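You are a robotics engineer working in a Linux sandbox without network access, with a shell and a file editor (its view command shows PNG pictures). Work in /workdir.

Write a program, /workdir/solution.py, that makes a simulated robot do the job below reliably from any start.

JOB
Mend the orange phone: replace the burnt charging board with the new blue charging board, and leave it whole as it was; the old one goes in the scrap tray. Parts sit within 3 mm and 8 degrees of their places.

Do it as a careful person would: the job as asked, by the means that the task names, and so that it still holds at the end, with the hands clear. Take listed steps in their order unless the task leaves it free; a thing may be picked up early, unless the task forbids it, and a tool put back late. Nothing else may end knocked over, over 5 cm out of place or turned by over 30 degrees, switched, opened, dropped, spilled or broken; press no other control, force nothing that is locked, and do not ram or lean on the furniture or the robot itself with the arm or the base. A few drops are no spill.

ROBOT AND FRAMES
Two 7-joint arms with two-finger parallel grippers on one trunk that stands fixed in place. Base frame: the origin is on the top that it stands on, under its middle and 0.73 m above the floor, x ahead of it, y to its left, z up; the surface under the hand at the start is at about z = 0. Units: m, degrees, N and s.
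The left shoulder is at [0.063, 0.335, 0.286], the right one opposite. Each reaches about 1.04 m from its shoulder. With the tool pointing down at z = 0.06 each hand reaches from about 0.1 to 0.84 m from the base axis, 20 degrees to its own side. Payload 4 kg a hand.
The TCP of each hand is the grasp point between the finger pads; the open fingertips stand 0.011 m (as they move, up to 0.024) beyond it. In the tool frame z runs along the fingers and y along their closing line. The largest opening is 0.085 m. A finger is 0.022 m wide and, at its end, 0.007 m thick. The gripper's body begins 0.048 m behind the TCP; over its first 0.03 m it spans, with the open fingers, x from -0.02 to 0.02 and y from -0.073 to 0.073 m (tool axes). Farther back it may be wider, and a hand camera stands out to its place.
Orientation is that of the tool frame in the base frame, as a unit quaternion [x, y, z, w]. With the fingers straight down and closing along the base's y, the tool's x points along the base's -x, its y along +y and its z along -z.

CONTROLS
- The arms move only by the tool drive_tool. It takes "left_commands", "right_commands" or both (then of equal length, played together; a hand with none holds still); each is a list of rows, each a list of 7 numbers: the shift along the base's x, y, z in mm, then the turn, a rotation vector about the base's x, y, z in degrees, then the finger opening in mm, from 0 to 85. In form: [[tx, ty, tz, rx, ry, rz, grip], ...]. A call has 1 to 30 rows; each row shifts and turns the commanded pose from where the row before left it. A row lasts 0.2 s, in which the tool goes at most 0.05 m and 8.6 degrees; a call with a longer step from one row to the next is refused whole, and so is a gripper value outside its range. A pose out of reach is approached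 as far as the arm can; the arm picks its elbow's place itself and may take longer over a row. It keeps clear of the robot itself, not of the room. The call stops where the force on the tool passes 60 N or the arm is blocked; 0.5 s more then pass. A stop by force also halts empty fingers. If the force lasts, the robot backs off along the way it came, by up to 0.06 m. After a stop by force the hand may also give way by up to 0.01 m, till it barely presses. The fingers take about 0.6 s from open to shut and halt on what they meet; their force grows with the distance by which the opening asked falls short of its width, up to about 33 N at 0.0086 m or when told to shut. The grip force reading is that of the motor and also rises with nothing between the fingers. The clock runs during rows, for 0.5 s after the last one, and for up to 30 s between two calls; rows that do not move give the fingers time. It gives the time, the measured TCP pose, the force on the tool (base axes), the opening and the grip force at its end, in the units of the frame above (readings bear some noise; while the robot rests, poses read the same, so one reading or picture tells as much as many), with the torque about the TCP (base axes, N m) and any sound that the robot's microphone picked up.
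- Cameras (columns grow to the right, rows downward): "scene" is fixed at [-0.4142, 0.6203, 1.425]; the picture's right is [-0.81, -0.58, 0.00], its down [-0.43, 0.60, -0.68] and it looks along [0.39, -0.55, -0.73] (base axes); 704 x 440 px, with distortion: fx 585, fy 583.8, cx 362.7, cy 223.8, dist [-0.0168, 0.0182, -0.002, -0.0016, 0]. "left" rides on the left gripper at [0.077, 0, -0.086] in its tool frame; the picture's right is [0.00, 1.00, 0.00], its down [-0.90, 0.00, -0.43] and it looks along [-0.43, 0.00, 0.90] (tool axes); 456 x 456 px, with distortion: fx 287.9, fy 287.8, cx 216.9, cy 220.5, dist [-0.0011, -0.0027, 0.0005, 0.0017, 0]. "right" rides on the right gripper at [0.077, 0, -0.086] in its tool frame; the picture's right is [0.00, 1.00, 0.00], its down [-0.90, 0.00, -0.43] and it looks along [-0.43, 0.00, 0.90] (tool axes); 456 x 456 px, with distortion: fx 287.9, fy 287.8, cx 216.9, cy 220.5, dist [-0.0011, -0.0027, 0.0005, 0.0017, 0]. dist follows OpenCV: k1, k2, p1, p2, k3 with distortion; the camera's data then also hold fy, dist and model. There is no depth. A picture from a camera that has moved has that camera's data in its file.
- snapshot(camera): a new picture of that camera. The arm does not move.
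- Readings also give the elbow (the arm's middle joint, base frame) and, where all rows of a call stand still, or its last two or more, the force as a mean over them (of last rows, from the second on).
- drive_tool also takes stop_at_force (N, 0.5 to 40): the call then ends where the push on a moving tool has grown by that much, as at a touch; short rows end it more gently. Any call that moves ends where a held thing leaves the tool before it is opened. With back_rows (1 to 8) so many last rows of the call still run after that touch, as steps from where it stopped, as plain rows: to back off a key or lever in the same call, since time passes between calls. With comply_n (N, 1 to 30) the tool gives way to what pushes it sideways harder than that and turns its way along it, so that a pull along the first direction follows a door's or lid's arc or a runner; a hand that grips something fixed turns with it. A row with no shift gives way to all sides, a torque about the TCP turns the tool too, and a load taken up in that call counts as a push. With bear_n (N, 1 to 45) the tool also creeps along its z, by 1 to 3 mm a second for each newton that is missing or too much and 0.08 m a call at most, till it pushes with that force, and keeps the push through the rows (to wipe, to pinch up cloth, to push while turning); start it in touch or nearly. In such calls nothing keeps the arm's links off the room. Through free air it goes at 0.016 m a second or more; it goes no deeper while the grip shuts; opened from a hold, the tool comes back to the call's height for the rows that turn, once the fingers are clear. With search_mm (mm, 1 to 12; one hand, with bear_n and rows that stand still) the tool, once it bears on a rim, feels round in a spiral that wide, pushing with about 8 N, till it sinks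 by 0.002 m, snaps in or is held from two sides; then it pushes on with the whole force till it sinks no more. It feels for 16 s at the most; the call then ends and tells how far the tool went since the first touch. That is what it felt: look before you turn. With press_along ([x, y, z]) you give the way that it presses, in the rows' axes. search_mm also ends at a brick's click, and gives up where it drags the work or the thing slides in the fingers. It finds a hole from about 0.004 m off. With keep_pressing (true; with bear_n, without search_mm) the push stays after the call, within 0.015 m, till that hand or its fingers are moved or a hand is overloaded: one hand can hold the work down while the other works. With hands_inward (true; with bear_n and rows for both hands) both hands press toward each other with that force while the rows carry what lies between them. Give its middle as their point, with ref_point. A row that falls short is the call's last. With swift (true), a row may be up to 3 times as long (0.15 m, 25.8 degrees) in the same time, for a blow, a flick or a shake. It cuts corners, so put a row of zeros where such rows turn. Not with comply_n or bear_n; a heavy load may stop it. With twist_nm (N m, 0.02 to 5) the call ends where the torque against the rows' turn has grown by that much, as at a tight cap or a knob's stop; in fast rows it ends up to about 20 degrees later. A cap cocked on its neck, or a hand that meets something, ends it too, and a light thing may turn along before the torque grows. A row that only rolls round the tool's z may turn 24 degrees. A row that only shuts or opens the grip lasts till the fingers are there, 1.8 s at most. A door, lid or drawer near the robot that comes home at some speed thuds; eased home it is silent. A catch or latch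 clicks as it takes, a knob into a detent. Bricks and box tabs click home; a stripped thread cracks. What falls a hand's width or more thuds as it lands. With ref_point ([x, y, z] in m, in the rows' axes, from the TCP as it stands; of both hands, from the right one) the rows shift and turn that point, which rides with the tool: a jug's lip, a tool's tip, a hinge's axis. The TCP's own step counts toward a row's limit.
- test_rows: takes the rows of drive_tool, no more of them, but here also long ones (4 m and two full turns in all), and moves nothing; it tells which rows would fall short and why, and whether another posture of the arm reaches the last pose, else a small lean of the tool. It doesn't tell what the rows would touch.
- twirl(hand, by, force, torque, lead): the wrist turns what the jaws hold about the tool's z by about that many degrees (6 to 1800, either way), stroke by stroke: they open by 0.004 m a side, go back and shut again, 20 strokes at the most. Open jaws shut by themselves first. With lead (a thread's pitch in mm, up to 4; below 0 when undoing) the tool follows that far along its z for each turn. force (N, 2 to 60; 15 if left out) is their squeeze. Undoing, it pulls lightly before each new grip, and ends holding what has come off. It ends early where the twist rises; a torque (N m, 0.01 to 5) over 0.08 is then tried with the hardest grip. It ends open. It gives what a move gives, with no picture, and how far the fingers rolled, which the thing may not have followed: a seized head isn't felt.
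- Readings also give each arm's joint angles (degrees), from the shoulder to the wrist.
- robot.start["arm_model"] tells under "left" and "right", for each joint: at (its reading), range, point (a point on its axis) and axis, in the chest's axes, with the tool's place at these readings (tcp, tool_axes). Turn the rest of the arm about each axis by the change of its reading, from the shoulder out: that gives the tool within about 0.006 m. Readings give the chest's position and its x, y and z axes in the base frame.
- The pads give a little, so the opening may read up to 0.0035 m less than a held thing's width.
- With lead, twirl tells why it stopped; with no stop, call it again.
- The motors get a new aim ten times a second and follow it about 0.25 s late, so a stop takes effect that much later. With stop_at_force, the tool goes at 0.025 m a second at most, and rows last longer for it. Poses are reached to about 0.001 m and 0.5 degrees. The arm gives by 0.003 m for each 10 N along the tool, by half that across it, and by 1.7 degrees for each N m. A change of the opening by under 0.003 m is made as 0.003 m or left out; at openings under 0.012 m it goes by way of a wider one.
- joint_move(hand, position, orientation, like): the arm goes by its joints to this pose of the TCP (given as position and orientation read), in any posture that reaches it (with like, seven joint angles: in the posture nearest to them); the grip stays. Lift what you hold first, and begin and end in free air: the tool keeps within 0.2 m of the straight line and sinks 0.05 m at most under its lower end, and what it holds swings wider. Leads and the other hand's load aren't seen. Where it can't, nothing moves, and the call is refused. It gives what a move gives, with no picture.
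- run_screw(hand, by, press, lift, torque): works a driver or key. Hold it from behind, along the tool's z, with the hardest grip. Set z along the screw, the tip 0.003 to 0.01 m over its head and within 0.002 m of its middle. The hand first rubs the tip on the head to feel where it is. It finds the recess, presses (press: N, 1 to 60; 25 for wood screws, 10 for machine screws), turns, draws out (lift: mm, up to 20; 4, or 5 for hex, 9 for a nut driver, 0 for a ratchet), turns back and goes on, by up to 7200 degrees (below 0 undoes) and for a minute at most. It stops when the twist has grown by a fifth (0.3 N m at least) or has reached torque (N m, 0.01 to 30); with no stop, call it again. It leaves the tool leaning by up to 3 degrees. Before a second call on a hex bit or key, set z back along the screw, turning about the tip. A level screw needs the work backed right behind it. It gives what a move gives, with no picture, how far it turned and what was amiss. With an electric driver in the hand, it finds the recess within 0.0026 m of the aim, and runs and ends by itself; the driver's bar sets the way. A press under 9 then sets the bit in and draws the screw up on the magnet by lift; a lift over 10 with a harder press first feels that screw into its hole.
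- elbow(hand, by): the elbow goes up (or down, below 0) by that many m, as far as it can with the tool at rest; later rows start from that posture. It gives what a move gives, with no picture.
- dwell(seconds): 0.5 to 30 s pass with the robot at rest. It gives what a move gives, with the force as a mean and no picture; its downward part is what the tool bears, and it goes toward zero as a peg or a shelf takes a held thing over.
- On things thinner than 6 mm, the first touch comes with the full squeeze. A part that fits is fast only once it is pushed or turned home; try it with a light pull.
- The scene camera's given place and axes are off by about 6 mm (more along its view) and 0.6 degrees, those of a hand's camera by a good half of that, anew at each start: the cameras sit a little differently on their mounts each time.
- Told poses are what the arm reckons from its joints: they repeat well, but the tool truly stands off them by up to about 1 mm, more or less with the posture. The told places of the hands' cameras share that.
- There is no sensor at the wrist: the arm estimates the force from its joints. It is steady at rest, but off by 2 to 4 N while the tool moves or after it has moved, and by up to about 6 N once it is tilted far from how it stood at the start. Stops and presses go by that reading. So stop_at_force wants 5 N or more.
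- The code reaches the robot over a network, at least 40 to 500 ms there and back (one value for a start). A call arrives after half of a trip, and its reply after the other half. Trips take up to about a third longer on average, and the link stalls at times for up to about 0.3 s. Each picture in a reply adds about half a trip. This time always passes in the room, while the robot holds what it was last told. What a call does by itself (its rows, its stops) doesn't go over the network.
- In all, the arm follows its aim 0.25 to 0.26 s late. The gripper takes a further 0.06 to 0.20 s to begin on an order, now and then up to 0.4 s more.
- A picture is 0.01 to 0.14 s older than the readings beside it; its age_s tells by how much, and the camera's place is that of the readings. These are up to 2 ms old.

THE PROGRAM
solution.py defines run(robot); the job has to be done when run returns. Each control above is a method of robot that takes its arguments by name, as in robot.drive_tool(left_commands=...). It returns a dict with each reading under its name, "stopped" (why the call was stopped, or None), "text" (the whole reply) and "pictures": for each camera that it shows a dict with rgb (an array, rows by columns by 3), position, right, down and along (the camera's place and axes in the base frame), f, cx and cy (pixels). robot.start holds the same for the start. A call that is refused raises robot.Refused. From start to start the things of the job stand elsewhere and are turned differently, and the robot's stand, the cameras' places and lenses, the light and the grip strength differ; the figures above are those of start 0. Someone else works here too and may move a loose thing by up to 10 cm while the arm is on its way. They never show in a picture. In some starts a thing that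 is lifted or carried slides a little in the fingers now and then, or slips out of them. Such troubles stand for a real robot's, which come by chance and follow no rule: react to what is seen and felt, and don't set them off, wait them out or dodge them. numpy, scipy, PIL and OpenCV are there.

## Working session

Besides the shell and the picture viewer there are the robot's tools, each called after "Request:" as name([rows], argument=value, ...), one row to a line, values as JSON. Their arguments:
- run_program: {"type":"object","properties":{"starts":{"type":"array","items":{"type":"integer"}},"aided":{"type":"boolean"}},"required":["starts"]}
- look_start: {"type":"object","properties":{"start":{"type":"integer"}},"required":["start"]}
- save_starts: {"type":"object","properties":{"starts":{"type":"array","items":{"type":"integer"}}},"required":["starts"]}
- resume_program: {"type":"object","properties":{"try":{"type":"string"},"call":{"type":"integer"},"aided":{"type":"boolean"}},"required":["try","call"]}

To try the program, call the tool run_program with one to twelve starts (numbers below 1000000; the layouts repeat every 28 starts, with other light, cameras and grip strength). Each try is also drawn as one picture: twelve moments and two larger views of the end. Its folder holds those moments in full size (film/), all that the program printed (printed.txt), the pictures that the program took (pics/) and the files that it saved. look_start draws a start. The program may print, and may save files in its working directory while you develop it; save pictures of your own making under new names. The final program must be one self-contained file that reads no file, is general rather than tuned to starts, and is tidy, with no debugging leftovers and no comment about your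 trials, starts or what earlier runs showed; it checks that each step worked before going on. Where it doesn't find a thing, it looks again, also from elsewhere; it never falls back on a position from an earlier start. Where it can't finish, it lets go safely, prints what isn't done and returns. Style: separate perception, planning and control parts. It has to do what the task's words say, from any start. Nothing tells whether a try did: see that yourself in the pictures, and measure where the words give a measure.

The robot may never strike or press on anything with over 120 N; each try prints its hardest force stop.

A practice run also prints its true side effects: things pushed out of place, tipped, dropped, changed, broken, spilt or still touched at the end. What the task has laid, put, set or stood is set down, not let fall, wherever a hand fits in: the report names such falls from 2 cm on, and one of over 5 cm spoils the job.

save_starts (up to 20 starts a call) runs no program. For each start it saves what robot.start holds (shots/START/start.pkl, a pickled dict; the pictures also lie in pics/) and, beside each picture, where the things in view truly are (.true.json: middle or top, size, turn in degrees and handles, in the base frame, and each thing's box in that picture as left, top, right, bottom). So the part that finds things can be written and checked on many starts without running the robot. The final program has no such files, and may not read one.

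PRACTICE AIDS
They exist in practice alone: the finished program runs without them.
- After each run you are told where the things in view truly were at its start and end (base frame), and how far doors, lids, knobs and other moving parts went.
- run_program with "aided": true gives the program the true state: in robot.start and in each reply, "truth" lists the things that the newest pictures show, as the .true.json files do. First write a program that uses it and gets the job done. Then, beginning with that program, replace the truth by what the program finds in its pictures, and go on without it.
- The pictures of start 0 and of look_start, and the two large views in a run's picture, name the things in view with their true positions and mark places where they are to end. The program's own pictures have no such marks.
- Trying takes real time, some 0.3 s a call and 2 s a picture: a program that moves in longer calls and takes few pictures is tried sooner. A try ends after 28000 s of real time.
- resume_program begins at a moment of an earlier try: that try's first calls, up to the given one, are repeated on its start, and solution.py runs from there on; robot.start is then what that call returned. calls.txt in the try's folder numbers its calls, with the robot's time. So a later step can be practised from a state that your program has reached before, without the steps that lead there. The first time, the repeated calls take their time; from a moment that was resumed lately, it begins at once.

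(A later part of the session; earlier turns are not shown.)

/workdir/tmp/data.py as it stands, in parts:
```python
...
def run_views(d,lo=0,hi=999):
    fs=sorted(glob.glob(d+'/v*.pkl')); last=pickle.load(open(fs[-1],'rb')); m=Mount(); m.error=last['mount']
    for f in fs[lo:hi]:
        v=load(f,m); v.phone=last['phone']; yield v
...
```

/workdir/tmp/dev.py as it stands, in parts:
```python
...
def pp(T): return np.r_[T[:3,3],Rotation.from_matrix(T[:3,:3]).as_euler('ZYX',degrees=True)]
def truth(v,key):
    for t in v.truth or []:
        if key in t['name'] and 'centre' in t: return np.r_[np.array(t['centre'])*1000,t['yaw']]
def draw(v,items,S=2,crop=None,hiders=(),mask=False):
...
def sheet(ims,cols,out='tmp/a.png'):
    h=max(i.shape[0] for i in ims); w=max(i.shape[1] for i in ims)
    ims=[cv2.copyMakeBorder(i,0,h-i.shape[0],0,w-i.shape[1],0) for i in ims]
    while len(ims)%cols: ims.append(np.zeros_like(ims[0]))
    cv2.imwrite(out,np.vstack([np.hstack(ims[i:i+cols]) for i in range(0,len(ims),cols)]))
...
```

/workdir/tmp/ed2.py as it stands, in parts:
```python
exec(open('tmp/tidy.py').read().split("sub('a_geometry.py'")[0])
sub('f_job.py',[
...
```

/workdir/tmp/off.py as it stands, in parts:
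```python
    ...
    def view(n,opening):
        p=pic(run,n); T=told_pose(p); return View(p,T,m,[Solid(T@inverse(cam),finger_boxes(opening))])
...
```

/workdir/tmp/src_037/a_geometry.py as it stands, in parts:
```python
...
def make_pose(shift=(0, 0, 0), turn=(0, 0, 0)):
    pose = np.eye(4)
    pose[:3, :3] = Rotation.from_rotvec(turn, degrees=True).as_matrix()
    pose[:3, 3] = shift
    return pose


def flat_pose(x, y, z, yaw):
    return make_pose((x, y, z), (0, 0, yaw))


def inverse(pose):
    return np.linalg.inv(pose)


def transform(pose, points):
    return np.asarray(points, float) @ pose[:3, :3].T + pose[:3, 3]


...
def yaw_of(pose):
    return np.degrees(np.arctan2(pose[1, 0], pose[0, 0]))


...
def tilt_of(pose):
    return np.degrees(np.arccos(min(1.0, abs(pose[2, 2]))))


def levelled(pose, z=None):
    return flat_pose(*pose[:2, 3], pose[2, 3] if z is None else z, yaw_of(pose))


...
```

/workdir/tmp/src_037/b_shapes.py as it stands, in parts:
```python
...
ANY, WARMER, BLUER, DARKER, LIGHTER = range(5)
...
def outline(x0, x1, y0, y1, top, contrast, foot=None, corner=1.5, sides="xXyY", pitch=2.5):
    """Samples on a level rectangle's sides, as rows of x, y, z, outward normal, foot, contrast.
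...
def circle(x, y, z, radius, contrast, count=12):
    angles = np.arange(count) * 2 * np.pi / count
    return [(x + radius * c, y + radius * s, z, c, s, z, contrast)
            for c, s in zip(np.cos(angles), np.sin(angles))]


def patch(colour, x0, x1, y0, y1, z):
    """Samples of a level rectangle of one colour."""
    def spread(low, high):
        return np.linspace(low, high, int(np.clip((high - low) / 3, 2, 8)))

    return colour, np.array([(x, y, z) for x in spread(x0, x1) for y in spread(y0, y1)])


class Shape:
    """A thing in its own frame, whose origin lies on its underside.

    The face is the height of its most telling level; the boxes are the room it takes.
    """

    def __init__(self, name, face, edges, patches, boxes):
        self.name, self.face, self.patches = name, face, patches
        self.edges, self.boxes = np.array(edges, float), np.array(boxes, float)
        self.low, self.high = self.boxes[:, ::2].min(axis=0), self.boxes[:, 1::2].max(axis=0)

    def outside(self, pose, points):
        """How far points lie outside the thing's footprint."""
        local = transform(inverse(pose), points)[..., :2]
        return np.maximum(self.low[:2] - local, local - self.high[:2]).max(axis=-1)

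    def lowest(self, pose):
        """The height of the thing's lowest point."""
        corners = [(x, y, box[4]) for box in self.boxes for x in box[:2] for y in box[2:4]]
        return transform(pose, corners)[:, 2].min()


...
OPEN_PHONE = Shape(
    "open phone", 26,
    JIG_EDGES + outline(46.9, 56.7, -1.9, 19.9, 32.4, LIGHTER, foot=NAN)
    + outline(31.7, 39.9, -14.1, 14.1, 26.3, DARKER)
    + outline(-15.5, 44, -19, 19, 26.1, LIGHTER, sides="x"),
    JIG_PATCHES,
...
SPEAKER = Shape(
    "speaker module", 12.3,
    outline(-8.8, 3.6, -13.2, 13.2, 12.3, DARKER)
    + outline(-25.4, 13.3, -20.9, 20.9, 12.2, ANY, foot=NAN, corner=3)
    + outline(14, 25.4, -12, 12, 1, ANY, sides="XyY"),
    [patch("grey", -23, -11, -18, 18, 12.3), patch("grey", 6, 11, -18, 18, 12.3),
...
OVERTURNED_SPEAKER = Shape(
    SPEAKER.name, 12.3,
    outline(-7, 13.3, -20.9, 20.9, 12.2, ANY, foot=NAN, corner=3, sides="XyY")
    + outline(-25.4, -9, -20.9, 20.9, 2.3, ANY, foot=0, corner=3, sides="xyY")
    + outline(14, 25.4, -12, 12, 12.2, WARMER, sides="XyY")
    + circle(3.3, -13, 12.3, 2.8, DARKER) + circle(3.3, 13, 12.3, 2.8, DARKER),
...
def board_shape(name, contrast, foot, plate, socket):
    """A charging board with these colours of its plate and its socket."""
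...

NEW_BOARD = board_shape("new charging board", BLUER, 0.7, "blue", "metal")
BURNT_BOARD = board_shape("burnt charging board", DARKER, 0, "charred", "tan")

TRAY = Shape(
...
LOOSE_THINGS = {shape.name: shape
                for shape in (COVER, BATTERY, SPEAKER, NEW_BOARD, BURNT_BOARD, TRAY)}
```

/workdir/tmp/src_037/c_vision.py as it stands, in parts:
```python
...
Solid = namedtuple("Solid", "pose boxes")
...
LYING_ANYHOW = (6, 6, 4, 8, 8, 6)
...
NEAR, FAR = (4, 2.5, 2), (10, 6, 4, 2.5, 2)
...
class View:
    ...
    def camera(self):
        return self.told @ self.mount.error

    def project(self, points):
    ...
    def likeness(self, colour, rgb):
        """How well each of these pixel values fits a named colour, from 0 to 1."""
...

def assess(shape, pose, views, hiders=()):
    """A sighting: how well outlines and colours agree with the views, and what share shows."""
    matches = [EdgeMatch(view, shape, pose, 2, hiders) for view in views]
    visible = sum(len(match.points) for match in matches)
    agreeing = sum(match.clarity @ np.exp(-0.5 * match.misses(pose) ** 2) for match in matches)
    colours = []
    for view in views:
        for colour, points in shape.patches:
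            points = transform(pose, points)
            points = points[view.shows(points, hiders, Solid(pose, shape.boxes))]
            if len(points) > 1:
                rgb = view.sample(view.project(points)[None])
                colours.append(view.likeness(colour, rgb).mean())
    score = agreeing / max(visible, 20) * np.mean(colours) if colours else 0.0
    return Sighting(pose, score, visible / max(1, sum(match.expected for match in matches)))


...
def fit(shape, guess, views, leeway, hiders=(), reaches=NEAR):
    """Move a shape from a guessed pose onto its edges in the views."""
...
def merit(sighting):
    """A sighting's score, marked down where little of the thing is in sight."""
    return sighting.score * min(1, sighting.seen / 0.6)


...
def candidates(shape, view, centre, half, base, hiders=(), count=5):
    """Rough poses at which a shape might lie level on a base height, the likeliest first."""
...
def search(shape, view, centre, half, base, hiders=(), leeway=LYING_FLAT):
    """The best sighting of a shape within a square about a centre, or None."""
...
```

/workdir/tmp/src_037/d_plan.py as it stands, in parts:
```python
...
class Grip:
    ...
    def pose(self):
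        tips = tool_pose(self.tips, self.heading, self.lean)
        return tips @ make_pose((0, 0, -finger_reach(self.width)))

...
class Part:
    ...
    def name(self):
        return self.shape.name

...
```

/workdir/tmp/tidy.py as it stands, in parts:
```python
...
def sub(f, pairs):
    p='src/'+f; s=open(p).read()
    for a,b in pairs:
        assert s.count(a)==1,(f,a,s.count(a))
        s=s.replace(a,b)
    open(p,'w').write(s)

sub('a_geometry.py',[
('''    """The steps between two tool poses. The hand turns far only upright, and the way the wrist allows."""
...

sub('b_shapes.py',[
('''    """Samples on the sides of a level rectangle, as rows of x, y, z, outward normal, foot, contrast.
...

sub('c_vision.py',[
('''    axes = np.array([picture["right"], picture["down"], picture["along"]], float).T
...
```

View /workdir/runs/039_start136/film.png

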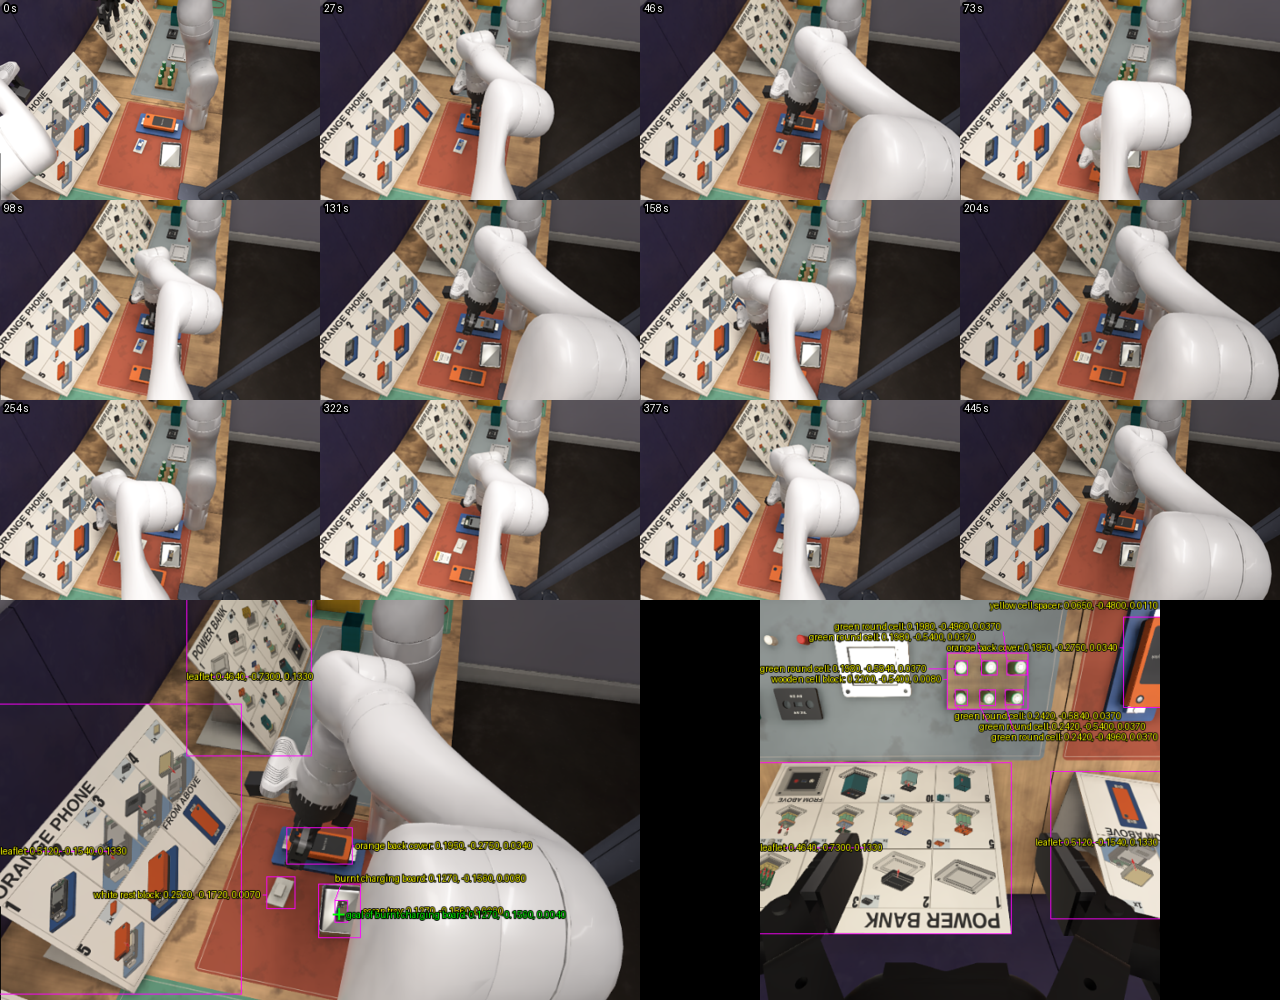

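```bash
cd /workdir && cp -r src tmp/src_039 && cat tmp/look38.py && cat tmp/data.py && cat tmp/dev.py && ls runs/038_start124 | head -30 && df -h /workdir | tail -1
```

```text
exec(open('tmp/data.py').read())
ims=[]
for d in sorted(glob.glob(sys.argv[1])):
    vs=list(run_views(d,24,70)); key=sys.argv[2]
    # closest view after each drop
    last=None
    for v in vs:
        t=next((t for t in v.truth or [] if key in t['name'] and 'centre' in t),None)
        if t is None or v.d['held'] or 'inspect' not in v.d['tag']: continue
        c=np.array(t['centre'])*1000
        if last is not None and np.linalg.norm(c-last)<3: continue
        last=c; u=v.project(c)
        print(d[-3:],v.name[-7:-4],{k:t[k] for k in t if k not in('box','name','size')})
        im=draw(v,[],S=3,crop=(u[0],u[1],55)); cv2.putText(im,d[-3:]+' '+v.name[-7:-4],(5,20),0,0.6,(255,255,255),2); ims.append(im)
sheet(ims,4)
exec(open('tmp/dev.py').read())
KEY={'cover':(COVER,8),'battery':(BATTERY,5),'speaker':(SPEAKER,6.15),'new blue':(NEW_BOARD,4.3),'burnt':(BURNT_BOARD,4.3),'tray':(TRAY,9)}
PART={'cover':COVER_PART,'battery':BATTERY_PART,'speaker':SPEAKER_PART,'new blue':NEW_PART,'burnt':BURNT_PART}
def run_views(d,lo=0,hi=999):
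    fs=sorted(glob.glob(d+'/v*.pkl')); last=pickle.load(open(fs[-1],'rb')); m=Mount(); m.error=last['mount']
    for f in fs[lo:hi]:
        v=load(f,m); v.phone=last['phone']; yield v
def true_pose(v,key):
    """true pose (rounded), z snapped to the run's levels; None if tilted or in the air"""
    for t in v.truth or []:
        if key in t['name'] and 'centre' in t:
            c=np.array(t['centre'])*1000; z=c[2]-KEY[key][1]
            yaw=t['yaw']+(0 if key=='tray' else 90)
            if t.get('tilt',0)>1: return None
            lv=[l for l in (0,3.7,14,26,27.4) if abs(l-z)<0.9]
            if not lv: return None
            l=27.4 if key=='battery' and z>20 else 26 if z>20 else lv[0]
            return flat_pose(c[0],c[1],l+v.phone[2,3],yaw)
def true_hiders(v,key):
    H=[Solid(v.phone,OPEN_PHONE.boxes)]
    for k in KEY:
        if k!=key and k!='tray':
            P=true_pose(v,k)
            if P is not None: H.append(Solid(P,KEY[k][0].boxes))
    for name,P in v.d['places'].items():
        for k,(s,_) in KEY.items():
            if s.name==name and k!=key and k!='tray' and name!=v.d['held'] and truth(v,k) is None: H.append(Solid(P,s.boxes))
    for k,(s,_) in KEY.items():
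        if s.name==v.d['held'] and k!=key: H.append(Solid(v.tool@v.d['hold'],s.boxes))
    return H
import sys,glob,pickle,time,os
os.chdir('/workdir')
for f in sorted(glob.glob('src/[a-e]_*.py')): exec(compile(open(f).read(),f,'exec'))
np.set_printoptions(precision=2,suppress=True,linewidth=170)
NOM=make_pose((77,0,-86),(-20.0,-19.97,88.42))
def load(f,mount,opening=None):
    d=pickle.load(open(f,'rb'))
    if isinstance(d,dict):
        v=View(d['pic'],d['told'],mount,[Solid(d['tool'],finger_boxes(d['opening']))]); v.tool=d['tool']; v.truth=d.get('truth'); v.rgb=d['pic']['rgb']; v.d=d
    else:
        pic,tp,tq,truth=d
        T=make_pose(np.array(tp)*1000,Rotation.from_quat(tq).as_rotvec(degrees=True))
        v=View(pic,T@NOM,mount,[Solid(T,finger_boxes(85 if opening is None else opening))]); v.tool=T; v.truth=truth; v.rgb=pic['rgb']
    v.name=f; return v
def pp(T): return np.r_[T[:3,3],Rotation.from_matrix(T[:3,:3]).as_euler('ZYX',degrees=True)]
def truth(v,key):
    for t in v.truth or []:
        if key in t['name'] and 'centre' in t: return np.r_[np.array(t['centre'])*1000,t['yaw']]
def draw(v,items,S=2,crop=None,hiders=(),mask=False):
    im=cv2.resize(np.ascontiguousarray(v.rgb[...,::-1]),None,fx=S,fy=S,interpolation=cv2.INTER_CUBIC)
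    if mask:
        for s in v.hiders:
            for b in s.boxes:
                P=np.array([(x,y,z) for x in b[:2] for y in b[2:4] for z in b[4:]])
                u=((v.project(transform(s.pose,P))+.5)*S).astype(np.int32); cv2.polylines(im,[cv2.convexHull(u)],True,(255,255,0),1)
    for shape,pose in items:
        m=EdgeMatch(v,shape,pose,2,hiders); u=v.project(transform(pose,m.points)); r=np.full(len(u),9.); r[m.found]=abs(m.misses(pose))
        for a,e in zip(u,r): cv2.circle(im,tuple(np.round((a+.5)*S-.5).astype(int).tolist()),1,(0,255,0) if e<0.7 else (0,255,255) if e<3 else (255,0,255),-1)
    if crop is not None:
        x,y,h=crop; x=int(np.clip(x,h,v.size[0]-h)); y=int(np.clip(y,h,v.size[1]-h)); im=im[int((y-h)*S):int((y+h)*S),int((x-h)*S):int((x+h)*S)].copy()
    cv2.putText(im,'/'.join(v.name.split('/')[-2:])[-38:-4],(3,14),0,0.45,(0,255,255),1)
    return im
def sheet(ims,cols,out='tmp/a.png'):
    h=max(i.shape[0] for i in ims); w=max(i.shape[1] for i in ims)
    ims=[cv2.copyMakeBorder(i,0,h-i.shape[0],0,w-i.shape[1],0) for i in ims]
    while len(ims)%cols: ims.append(np.zeros_like(ims[0]))
    cv2.imwrite(out,np.vstack([np.hstack(ims[i:i+cols]) for i in range(0,len(ims),cols)]))
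def mh(m): return np.r_[m.error[:3,3],Rotation.from_matrix(m.error[:3,:3]).as_rotvec(degrees=True)]

def cal(vs,shape=None,z=0):
    shape=shape or CLOSED_PHONE
    ps=[search(shape,v,(195,-275),30,0,leeway=LYING_ANYHOW).pose for v in vs]
    return calibrate(shape,flat_pose(195,-275,z,0),vs,ps)
def wrap(a): return (a+180)%360-180
calls.txt
film
film.png
log.txt
pics
printed.txt
solution.py
v001.pkl
v002.pkl
v003.pkl
v004.pkl
v005.pkl
v006.pkl
v007.pkl
v008.pkl
v009.pkl
v010.pkl
v011.pkl
v012.pkl
v013.pkl
v014.pkl
v015.pkl
v016.pkl
v017.pkl
v018.pkl
v019.pkl
v020.pkl
v021.pkl
v022.pkl
v023.pkl
/dev/vda        252G  9.1G   73G  12% /
```

```bash
cd /workdir && python tmp/look38.py 'runs/038_*' burnt
```

```text
124 028 {'centre': [0.211, -0.211, 0.012], 'yaw': 33.0, 'tilt': 109, 'foot_top_z': [-0.002, 0.026]}
125 028 {'centre': [0.226, -0.168, 0.004], 'yaw': -93.0, 'tilt': 180, 'foot_top_z': [0.0, 0.009]}
126 027 {'centre': [0.199, -0.178, 0.02], 'yaw': -91.0, 'tilt': 0, 'foot_top_z': [0.016, 0.025]}
127 027 {'centre': [0.087, -0.247, 0.005], 'yaw': 162.0, 'tilt': 170, 'foot_top_z': [-0.003, 0.013]}
128 027 {'centre': [0.275, -0.07, 0.008], 'yaw': -101.0, 'tilt': 0, 'foot_top_z': [0.004, 0.013]}
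128 030 {'centre': [0.266, -0.064, 0.008], 'yaw': -92.0, 'tilt': 0, 'foot_top_z': [0.004, 0.013]}
129 028 {'centre': [0.17, -0.207, 0.005], 'yaw': -7.0, 'tilt': 169, 'foot_top_z': [-0.003, 0.013]}
130 027 {'centre': [0.177, -0.216, 0.018], 'yaw': -85.0, 'tilt': 9, 'foot_top_z': [0.01, 0.025]}
131 028 {'centre': [0.257, -0.051, 0.008], 'yaw': -86.0, 'tilt': 180, 'foot_top_z': [0.004, 0.013]}
```

View /workdir/tmp/a.png

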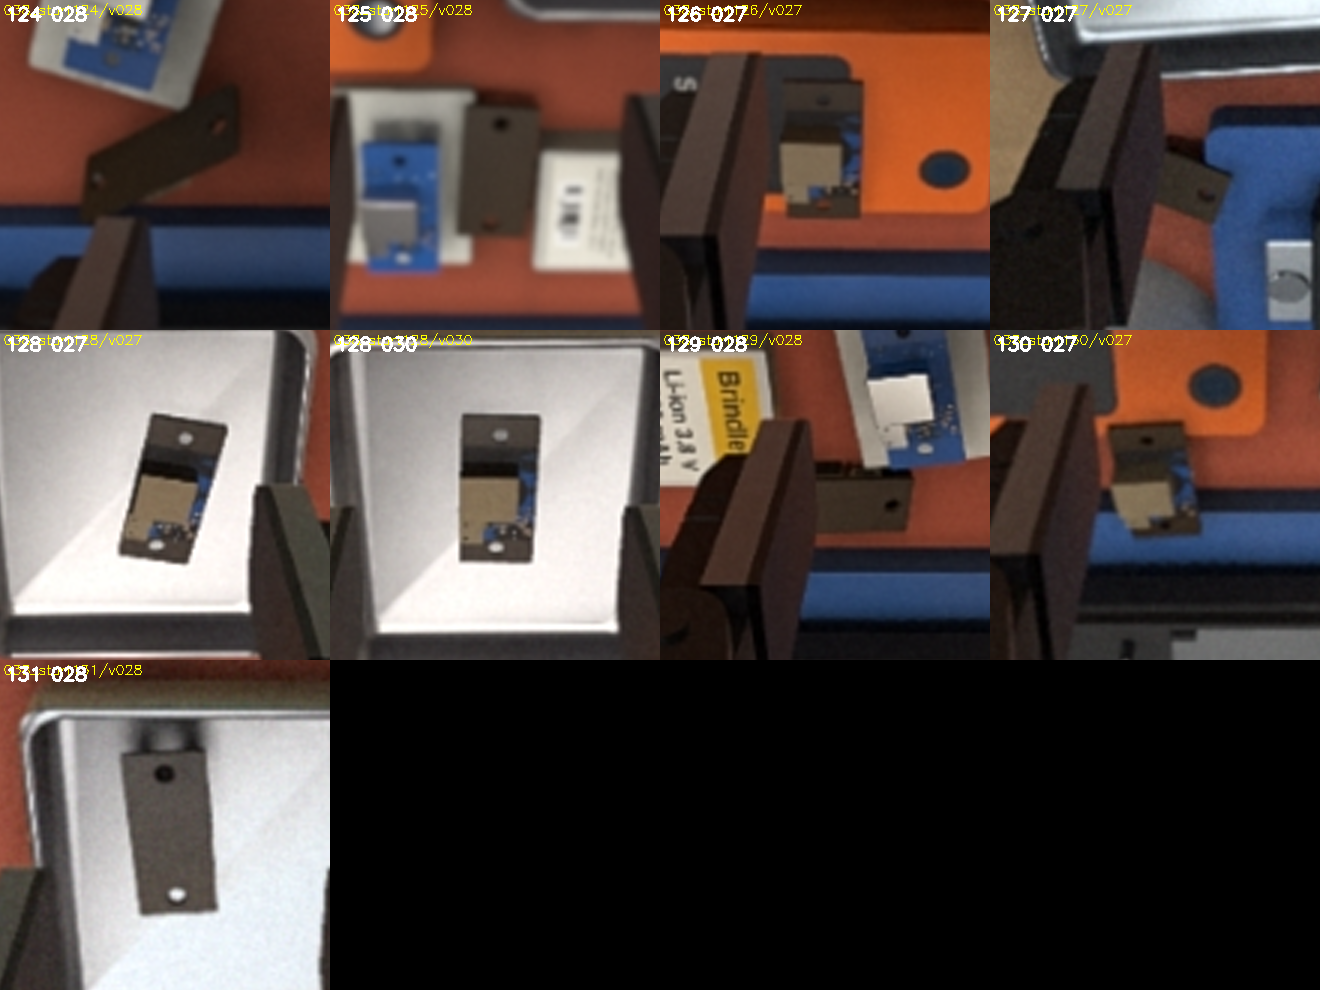

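```bash
cd /workdir && cat tmp/ev.sh tmp/lg.sh; N=40 W=150 sh tmp/ev.sh runs/038_start128; sed -i 's/run_views(d,24,70)/run_views(d,24,170)/' tmp/look38.py; python tmp/look38.py 'runs/038_start128' 'new blue'
```

```text
# events of runs
for d in "$@"; do echo "== $d $(tail -1 $d/printed.txt | cut -c1-120)"; awk '/^STEP/{s=$0; shown=0} /FAIL|##|cannot reach|out of reach|pick.*False/{ if(!shown){print s; shown=1}; print}' $d/log.txt | sed 's/  */ /g; s/\[ /[/g; s/ module//; s/charging //; s/left hand out of reach, approached as far as the arm can: //' | awk '/cannot reach/{n++; next} {if(n){print " cannot reach x" n; n=0}; print} END{if(n)print " cannot reach x" n}' | cut -c1-${W:-150} | head -${N:-20}; done
# usage: lg.sh run 'from-regex' 'to-regex' 'filter'
awk -v a="$2" -v b="$3" '$0~a{f=1} f&&$0~b&&!($0~a){exit} f' runs/$1/log.txt | sed 's/charging //; s/put_in\///; s/take_out\///; s/\/reach\/move//; s/\/move//; s/  */ /g; s/\[ /[/g' | grep -E "$4" | cut -c1-190
== runs/038_start128 The phone is mended.
STEP scrap burnt board
 ## FORCED DROP burnt board [265.02 -65.9 47.27 -0.73 0.13 0.12]
 !! FAIL scrap the burnt board slipped out of the fingers
STEP put_in new board
 ## FORCED DROP new board [276.67 -169.82 28.17 22.37 -0.17 -0.08]
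 !! FAIL pick the new board slipped out of the fingers
 ## FORCED DROP new board [206.7 -226.81 48.63 9.74 0.05 0.11]
 !! FAIL put_in the new board slipped out of the fingers
 !! FAIL put_in the new board is nowhere to be seen
 !! FAIL put_in the new board is nowhere to be seen
 !! FAIL put_in the new board is nowhere to be seen
 !! FAIL put_in the new board is nowhere to be seen
 >> pick ('new board', False, (-2.4, 6.5, 3.6), 90)
 !! FAIL put_in the new board was no longer where it had been seen
128 027 {'centre': [0.276, -0.17, 0.018], 'yaw': -67.0, 'tilt': 0, 'foot_top_z': [0.014, 0.023]}
128 037 {'centre': [0.238, -0.21, 0.014], 'yaw': -80.0, 'tilt': 27, 'foot_top_z': [0.0, 0.027]}
128 069 {'centre': [0.261, -0.207, 0.007], 'yaw': -77.0, 'tilt': 19, 'foot_top_z': [0.0, 0.014]}
128 076 {'centre': [0.147, -0.275, 0.03], 'yaw': -90.0, 'tilt': 0, 'foot_top_z': [0.026, 0.035]}
```

View /workdir/tmp/a.png

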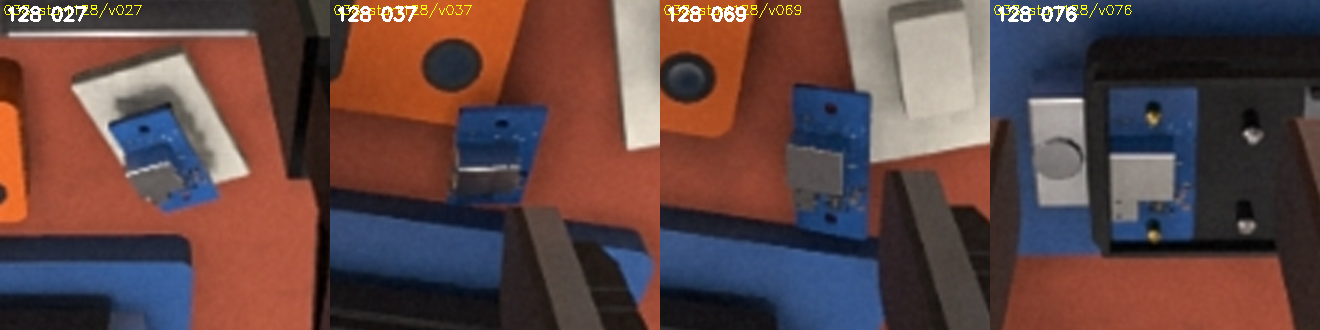

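```bash
cd /workdir && cat > tmp/e40.py <<'EOF'
exec(open('tmp/tidy.py').read().split("sub('a_geometry.py'")[0])
sub('a_geometry.py',[('''    return flat_pose(*pose[:2, 3], pose[2, 3] if z is None else z, yaw_of(pose))
''','''    """The pose tipped level by the shortest way."""
    yaw = np.degrees(np.arctan2(pose[1, 0] - pose[0, 1], pose[0, 0] + pose[1, 1]))
    return flat_pose(*pose[:2, 3], pose[2, 3] if z is None else z, yaw)
''')])
sub('b_shapes.py',[('''        corners = [(x, y, box[4]) for box in self.boxes for x in box[:2] for y in box[2:4]]
''','''        corners = [corner for box in self.boxes for corner in product(*box.reshape(3, 2))]
'''),
('''NEW_BOARD = board_shape("new charging board", BLUER, 0.7, "blue", "metal")
BURNT_BOARD = board_shape("burnt charging board", DARKER, 0, "charred", "tan")
''','''def overturned_board_shape(name, plate):
    """A charging board that lies on its socket, with its length along x."""
    return Shape(
        name, 8.3,
        outline(-22, 22, -9.5, 9.5, 8.3, ANY, foot=6.7, corner=2, pitch=1.5)
        + circle(-17, 0, 8.3, 1.7, ANY, count=8) + circle(17, 0, 8.3, 1.7, ANY, count=8),
        [patch(plate, -13, 13, -7, 7, 8.3)],
        [(-22, 22, -9.5, 9.5, 6.7, 8.3), (-3, 3, -4.5, 4.5, 0, 8.3)])


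NEW_BOARD = board_shape("new charging board", BLUER, 0.7, "blue", "metal")
BURNT_BOARD = board_shape("burnt charging board", DARKER, 0, "charred", "tan")

# What the small parts look like once they have rolled over in a fall.
UNDERSIDES = {SPEAKER: OVERTURNED_SPEAKER,
              NEW_BOARD: overturned_board_shape(NEW_BOARD.name, "blue"),
              BURNT_BOARD: overturned_board_shape(BURNT_BOARD.name, "charred")}
''')])
EOF
python tmp/e40.py; cat > tmp/t40.py <<'EOF'
exec(open('tmp/data.py').read())
ims=[]
for d,n in (('124',28),('125',28),('127',27),('129',28),('131',28),('126',27),('130',27)):
    v=next(run_views('runs/038_start'+d,n-1,n)); c=truth(v,'burnt')
    H=[Solid(v.phone,OPEN_PHONE.boxes)]
    out=[]
    for s in (BURNT_BOARD,board_shape("b",ANY,0,"charred","tan"),UNDERSIDES[BURNT_BOARD]):
        r=max(filter(None,[search(s,v,c[:2],30,b,H,LYING_ANYHOW) for b in (0,14)]),key=merit,default=None)
        out.append(None if r is None else f"{r.score:.2f} {r.seen:.2f} {pp(r.pose).round(0)}")
        if r and s.face>5:
            u=v.project(c[:3]); ims.append(draw(v,[(s,r.pose)],S=4,crop=(u[0],u[1],38)))
    print(d,c,*out,sep=' | ')
sheet(ims,4)
EOF
python tmp/t40.py
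```

```text
124 | [ 211. -211.   12.   33.] | 0.20 1.00 [ 205. -201.    3.   -6.   -3.    3.] | 0.26 1.00 [ 215. -196.   -1.   20.   14.    2.] | 0.51 0.91 [ 211. -207.   -1. -148.    6.  -19.]
125 | [ 226. -168.    4.  -93.] | 0.47 0.98 [ 225. -168.    3.  177.    2.    9.] | 0.59 0.95 [ 225. -169.    5.  177.    1.   -2.] | 0.78 1.00 [ 226. -151.   16.   88.   -1.   -2.]
127 | [  87. -247.    5.  162.] | 0.66 0.83 [  58. -200.   -7.    1.  -16.    7.] | 0.37 0.98 [  40. -194.    6.   91.   -0.   -0.] | 0.80 0.80 [ 113. -195.   12.    3.    2.   33.]
129 | [ 170. -207.    5.   -7.] | 0.23 1.00 [ 183. -203.    1.   -5.   10.   10.] | 0.27 0.84 [ 178. -188.   14.    9.   -7.    0.] | 0.95 0.51 [ 169. -208.    0.   -4.    8.    6.]
131 | [257. -51.   8. -86.] | 0.71 1.00 [ 258.  -51.   10. -176.    1.    1.] | 0.70 1.00 [ 258.  -53.    8. -176.   -0.   -0.] | 0.91 1.00 [258. -50.   4. -86.  -0.   0.]
126 | [ 199. -178.   20.  -91.] | 0.69 1.00 [ 198. -176.   16.   -1.   -0.    1.] | 0.71 1.00 [ 198. -177.   15.   -1.   -0.    1.] | 0.68 1.00 [ 198. -173.   13.  -91.    2.   -0.]
130 | [ 177. -216.   18.  -85.] | 0.30 0.68 [ 168. -187.   14. -152.   -1.   -3.] | 0.80 0.94 [ 176. -215.   13.    4.    2.    9.] | 0.66 0.68 [ 176. -215.    4.   93.  -11.    1.]
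```

View /workdir/tmp/a.png

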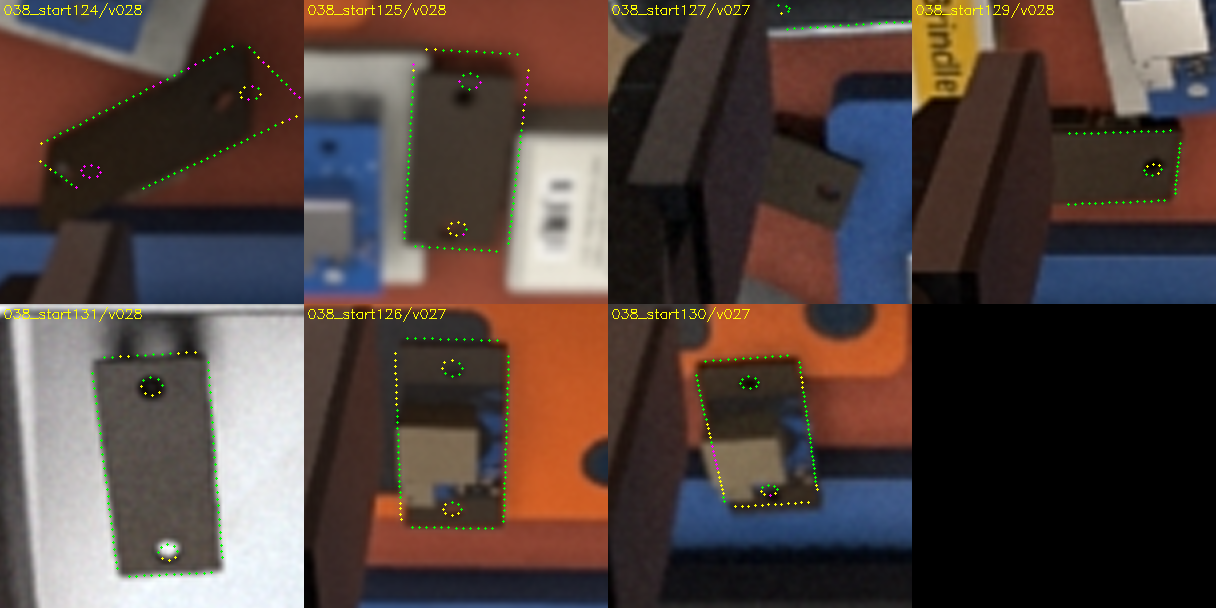

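```bash
cd /workdir && cat > tmp/e41.py <<'EOF'
exec(open('tmp/tidy.py').read().split("sub('a_geometry.py'")[0])
sub('b_shapes.py',[('''    The face is the height of its most telling level; the boxes are the room it takes.
    """

    def __init__(self, name, face, edges, patches, boxes):
        self.name, self.face, self.patches = name, face, patches
''','''    The face is the height of its most telling level; the boxes are the room it takes.
    A plain shape has little to tell it by, except that its colour is even.
    """

    def __init__(self, name, face, edges, patches, boxes, plain=False):
        self.name, self.face, self.patches, self.plain = name, face, patches, plain
'''),
('''        + circle(-17, 0, 8.3, 1.7, ANY, count=8) + circle(17, 0, 8.3, 1.7, ANY, count=8),
        [patch(plate, -13, 13, -7, 7, 8.3)],
        [(-22, 22, -9.5, 9.5, 6.7, 8.3), (-3, 3, -4.5, 4.5, 0, 8.3)])
''','''        + circle(-17, 0, 8.3, 1.5, ANY, count=8) + circle(17, 0, 8.3, 1.5, ANY, count=8),
        [patch(plate, -20.5, 20.5, -8, 8, 8.3)],
        [(-22, 22, -9.5, 9.5, 6.7, 8.3), (-3, 3, -4.5, 4.5, 0, 8.3)], plain=True)
''')])
sub('c_vision.py',[('''def assess(shape, pose, views, hiders=()):
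''','''def evenness(rgb):
    """The share of some pixels that have much the same colour as most."""
    log = np.log(rgb.reshape(-1, 3) + 20)
    return np.mean(np.abs(log - np.median(log, axis=0)).max(axis=1) < 0.15)


def assess(shape, pose, views, hiders=()):
'''),
('''                colours.append(view.likeness(colour, rgb).mean())
''','''                even = evenness(rgb) ** 2 if shape.plain else 1
                colours.append(even * view.likeness(colour, rgb).mean())
''')])
EOF
python tmp/e41.py; cat > tmp/t41.py <<'EOF'
exec(open('tmp/data.py').read())
LEAN=[t for a in (-80,-55,-28,28,55,80) for t in ((a,0,0),(0,a,0))]
def lean_search(s,v,c,half,b,H):
    face=make_pose((0,0,s.face))
    G=[p@face@make_pose(turn=t)@inverse(face) for p in candidates(s,v,c,half,b,H,count=2) for t in LEAN]
    G=[g for g in G if g[:3,2]@(v.camera[:3,3]-g[:3,3])>0.35*np.linalg.norm(v.camera[:3,3]-g[:3,3])]
    return max((fit(s,g,[v],LYING_ANYHOW,H,FAR) for g in G),key=merit,default=None)
def f(r,c):
    if r is None: return '-'
    e=np.linalg.norm(transform(r.pose,(0,0,4))[:2]-c[:2])
    return f"{merit(r):.2f} e{e:3.0f} z{r.pose[2,3]:3.0f} t{tilt_of(r.pose):2.0f}"+(' FP' if e>15 and merit(r)>0.6 else '   ')
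ANYB=board_shape("b",ANY,0,"charred","tan")
for d in sys.argv[1:]:
    vs=list(run_views('runs/038_start'+d,26,33)); c=next(truth(v,'burnt') for v in vs[::-1] if truth(v,'burnt') is not None)
    for v in vs:
        H=[Solid(v.phone,OPEN_PHONE.boxes)]+[Solid(P,LOOSE_THINGS[n].boxes) for n,P in v.d['places'].items() if 'burnt' not in n]
        ins='inspect' in v.d['tag']; cen,half=(c[:2],120) if ins else (v.camera[:2,3],280)
        out=[]; t0=time.time()
        for s in (BURNT_BOARD,ANYB,UNDERSIDES[BURNT_BOARD]):
            out.append(f(max(filter(None,[search(s,v,cen,half,b,H,LYING_ANYHOW) for b in (0,14)]),key=merit,default=None),c))
        t1=time.time()
        for s in (ANYB,UNDERSIDES[BURNT_BOARD]):
            out.append(f(max(filter(None,[lean_search(s,v,cen,half,b,H) for b in (0,14)]),key=merit,default=None),c))
        print(d,v.name[-6:-4],'I' if ins else 'S',*out,f"{t1-t0:.0f} {time.time()-t1:.0f}",sep='|',flush=True)
EOF
(python tmp/t41.py 124 125 126 127 > tmp/o1.txt & python tmp/t41.py 129 130 131 > tmp/o2.txt; wait); cat tmp/o1.txt tmp/o2.txt
```

```text
Still running in the background as job /tmp/bash_jobs.1000/944d9e1993dc (pid 10656).
```

```bash
cd /workdir && cat tmp/o1.txt tmp/o2.txt; uptime
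```

```text
124|27|S|0.53 e216 z  3 t22   |0.67 e280 z -2 t 3 FP|0.55 e186 z  1 t15   |0.67 e280 z -2 t 5 FP|0.52 e123 z 11 t33   |83 69
124|28|I|0.38 e 77 z  0 t 4   |0.41 e 75 z 16 t13   |0.42 e111 z 12 t 5   |0.44 e 75 z 19 t24   |0.44 e  1 z  8 t70   |15 13
124|29|S|0.50 e215 z  3 t23   |0.68 e279 z -3 t 4 FP|0.56 e186 z  2 t18   |0.68 e277 z -0 t 5 FP|0.64 e189 z  4 t56 FP|88 72
124|30|S|0.41 e302 z 12 t14   |0.68 e282 z 16 t12 FP|0.48 e123 z 15 t26   |0.63 e277 z -0 t16 FP|0.63 e124 z 11 t35 FP|81 69
129|27|S|0.55 e251 z 14 t 4   |0.66 e  2 z  5 t 8   |0.68 e  1 z  1 t 9   |0.70 e262 z  4 t26 FP|0.73 e  3 z 17 t55   |81 65
129|28|I|0.38 e150 z 22 t 6   |0.41 e185 z -3 t29   |0.45 e  1 z  1 t10   |0.45 e183 z -2 t29   |0.53 e132 z 13 t21   |12 12
129|29|S|0.37 e241 z 14 t 5   |0.65 e  1 z  4 t 9   |0.71 e  0 z  1 t 9   |0.68 e  2 z  7 t15   |0.72 e  0 z  3 t25   |81 67
129|30|I|0.43 e138 z 21 t11   |0.74 e  1 z  7 t10   |0.87 e  1 z -0 t11   |0.72 e  1 z  4 t14   |0.86 e  0 z  1 t10   |12 12
129|31|S|0.60 e273 z -0 t21   |0.60 e  2 z  4 t 5   |0.58 e  1 z -0 t 8   |0.62 e  3 z  4 t54   |0.66 e  3 z  3 t47   |72 68
 01:22:02 up 10:03,  0 users,  load average: 2.08, 1.90, 1.38
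```

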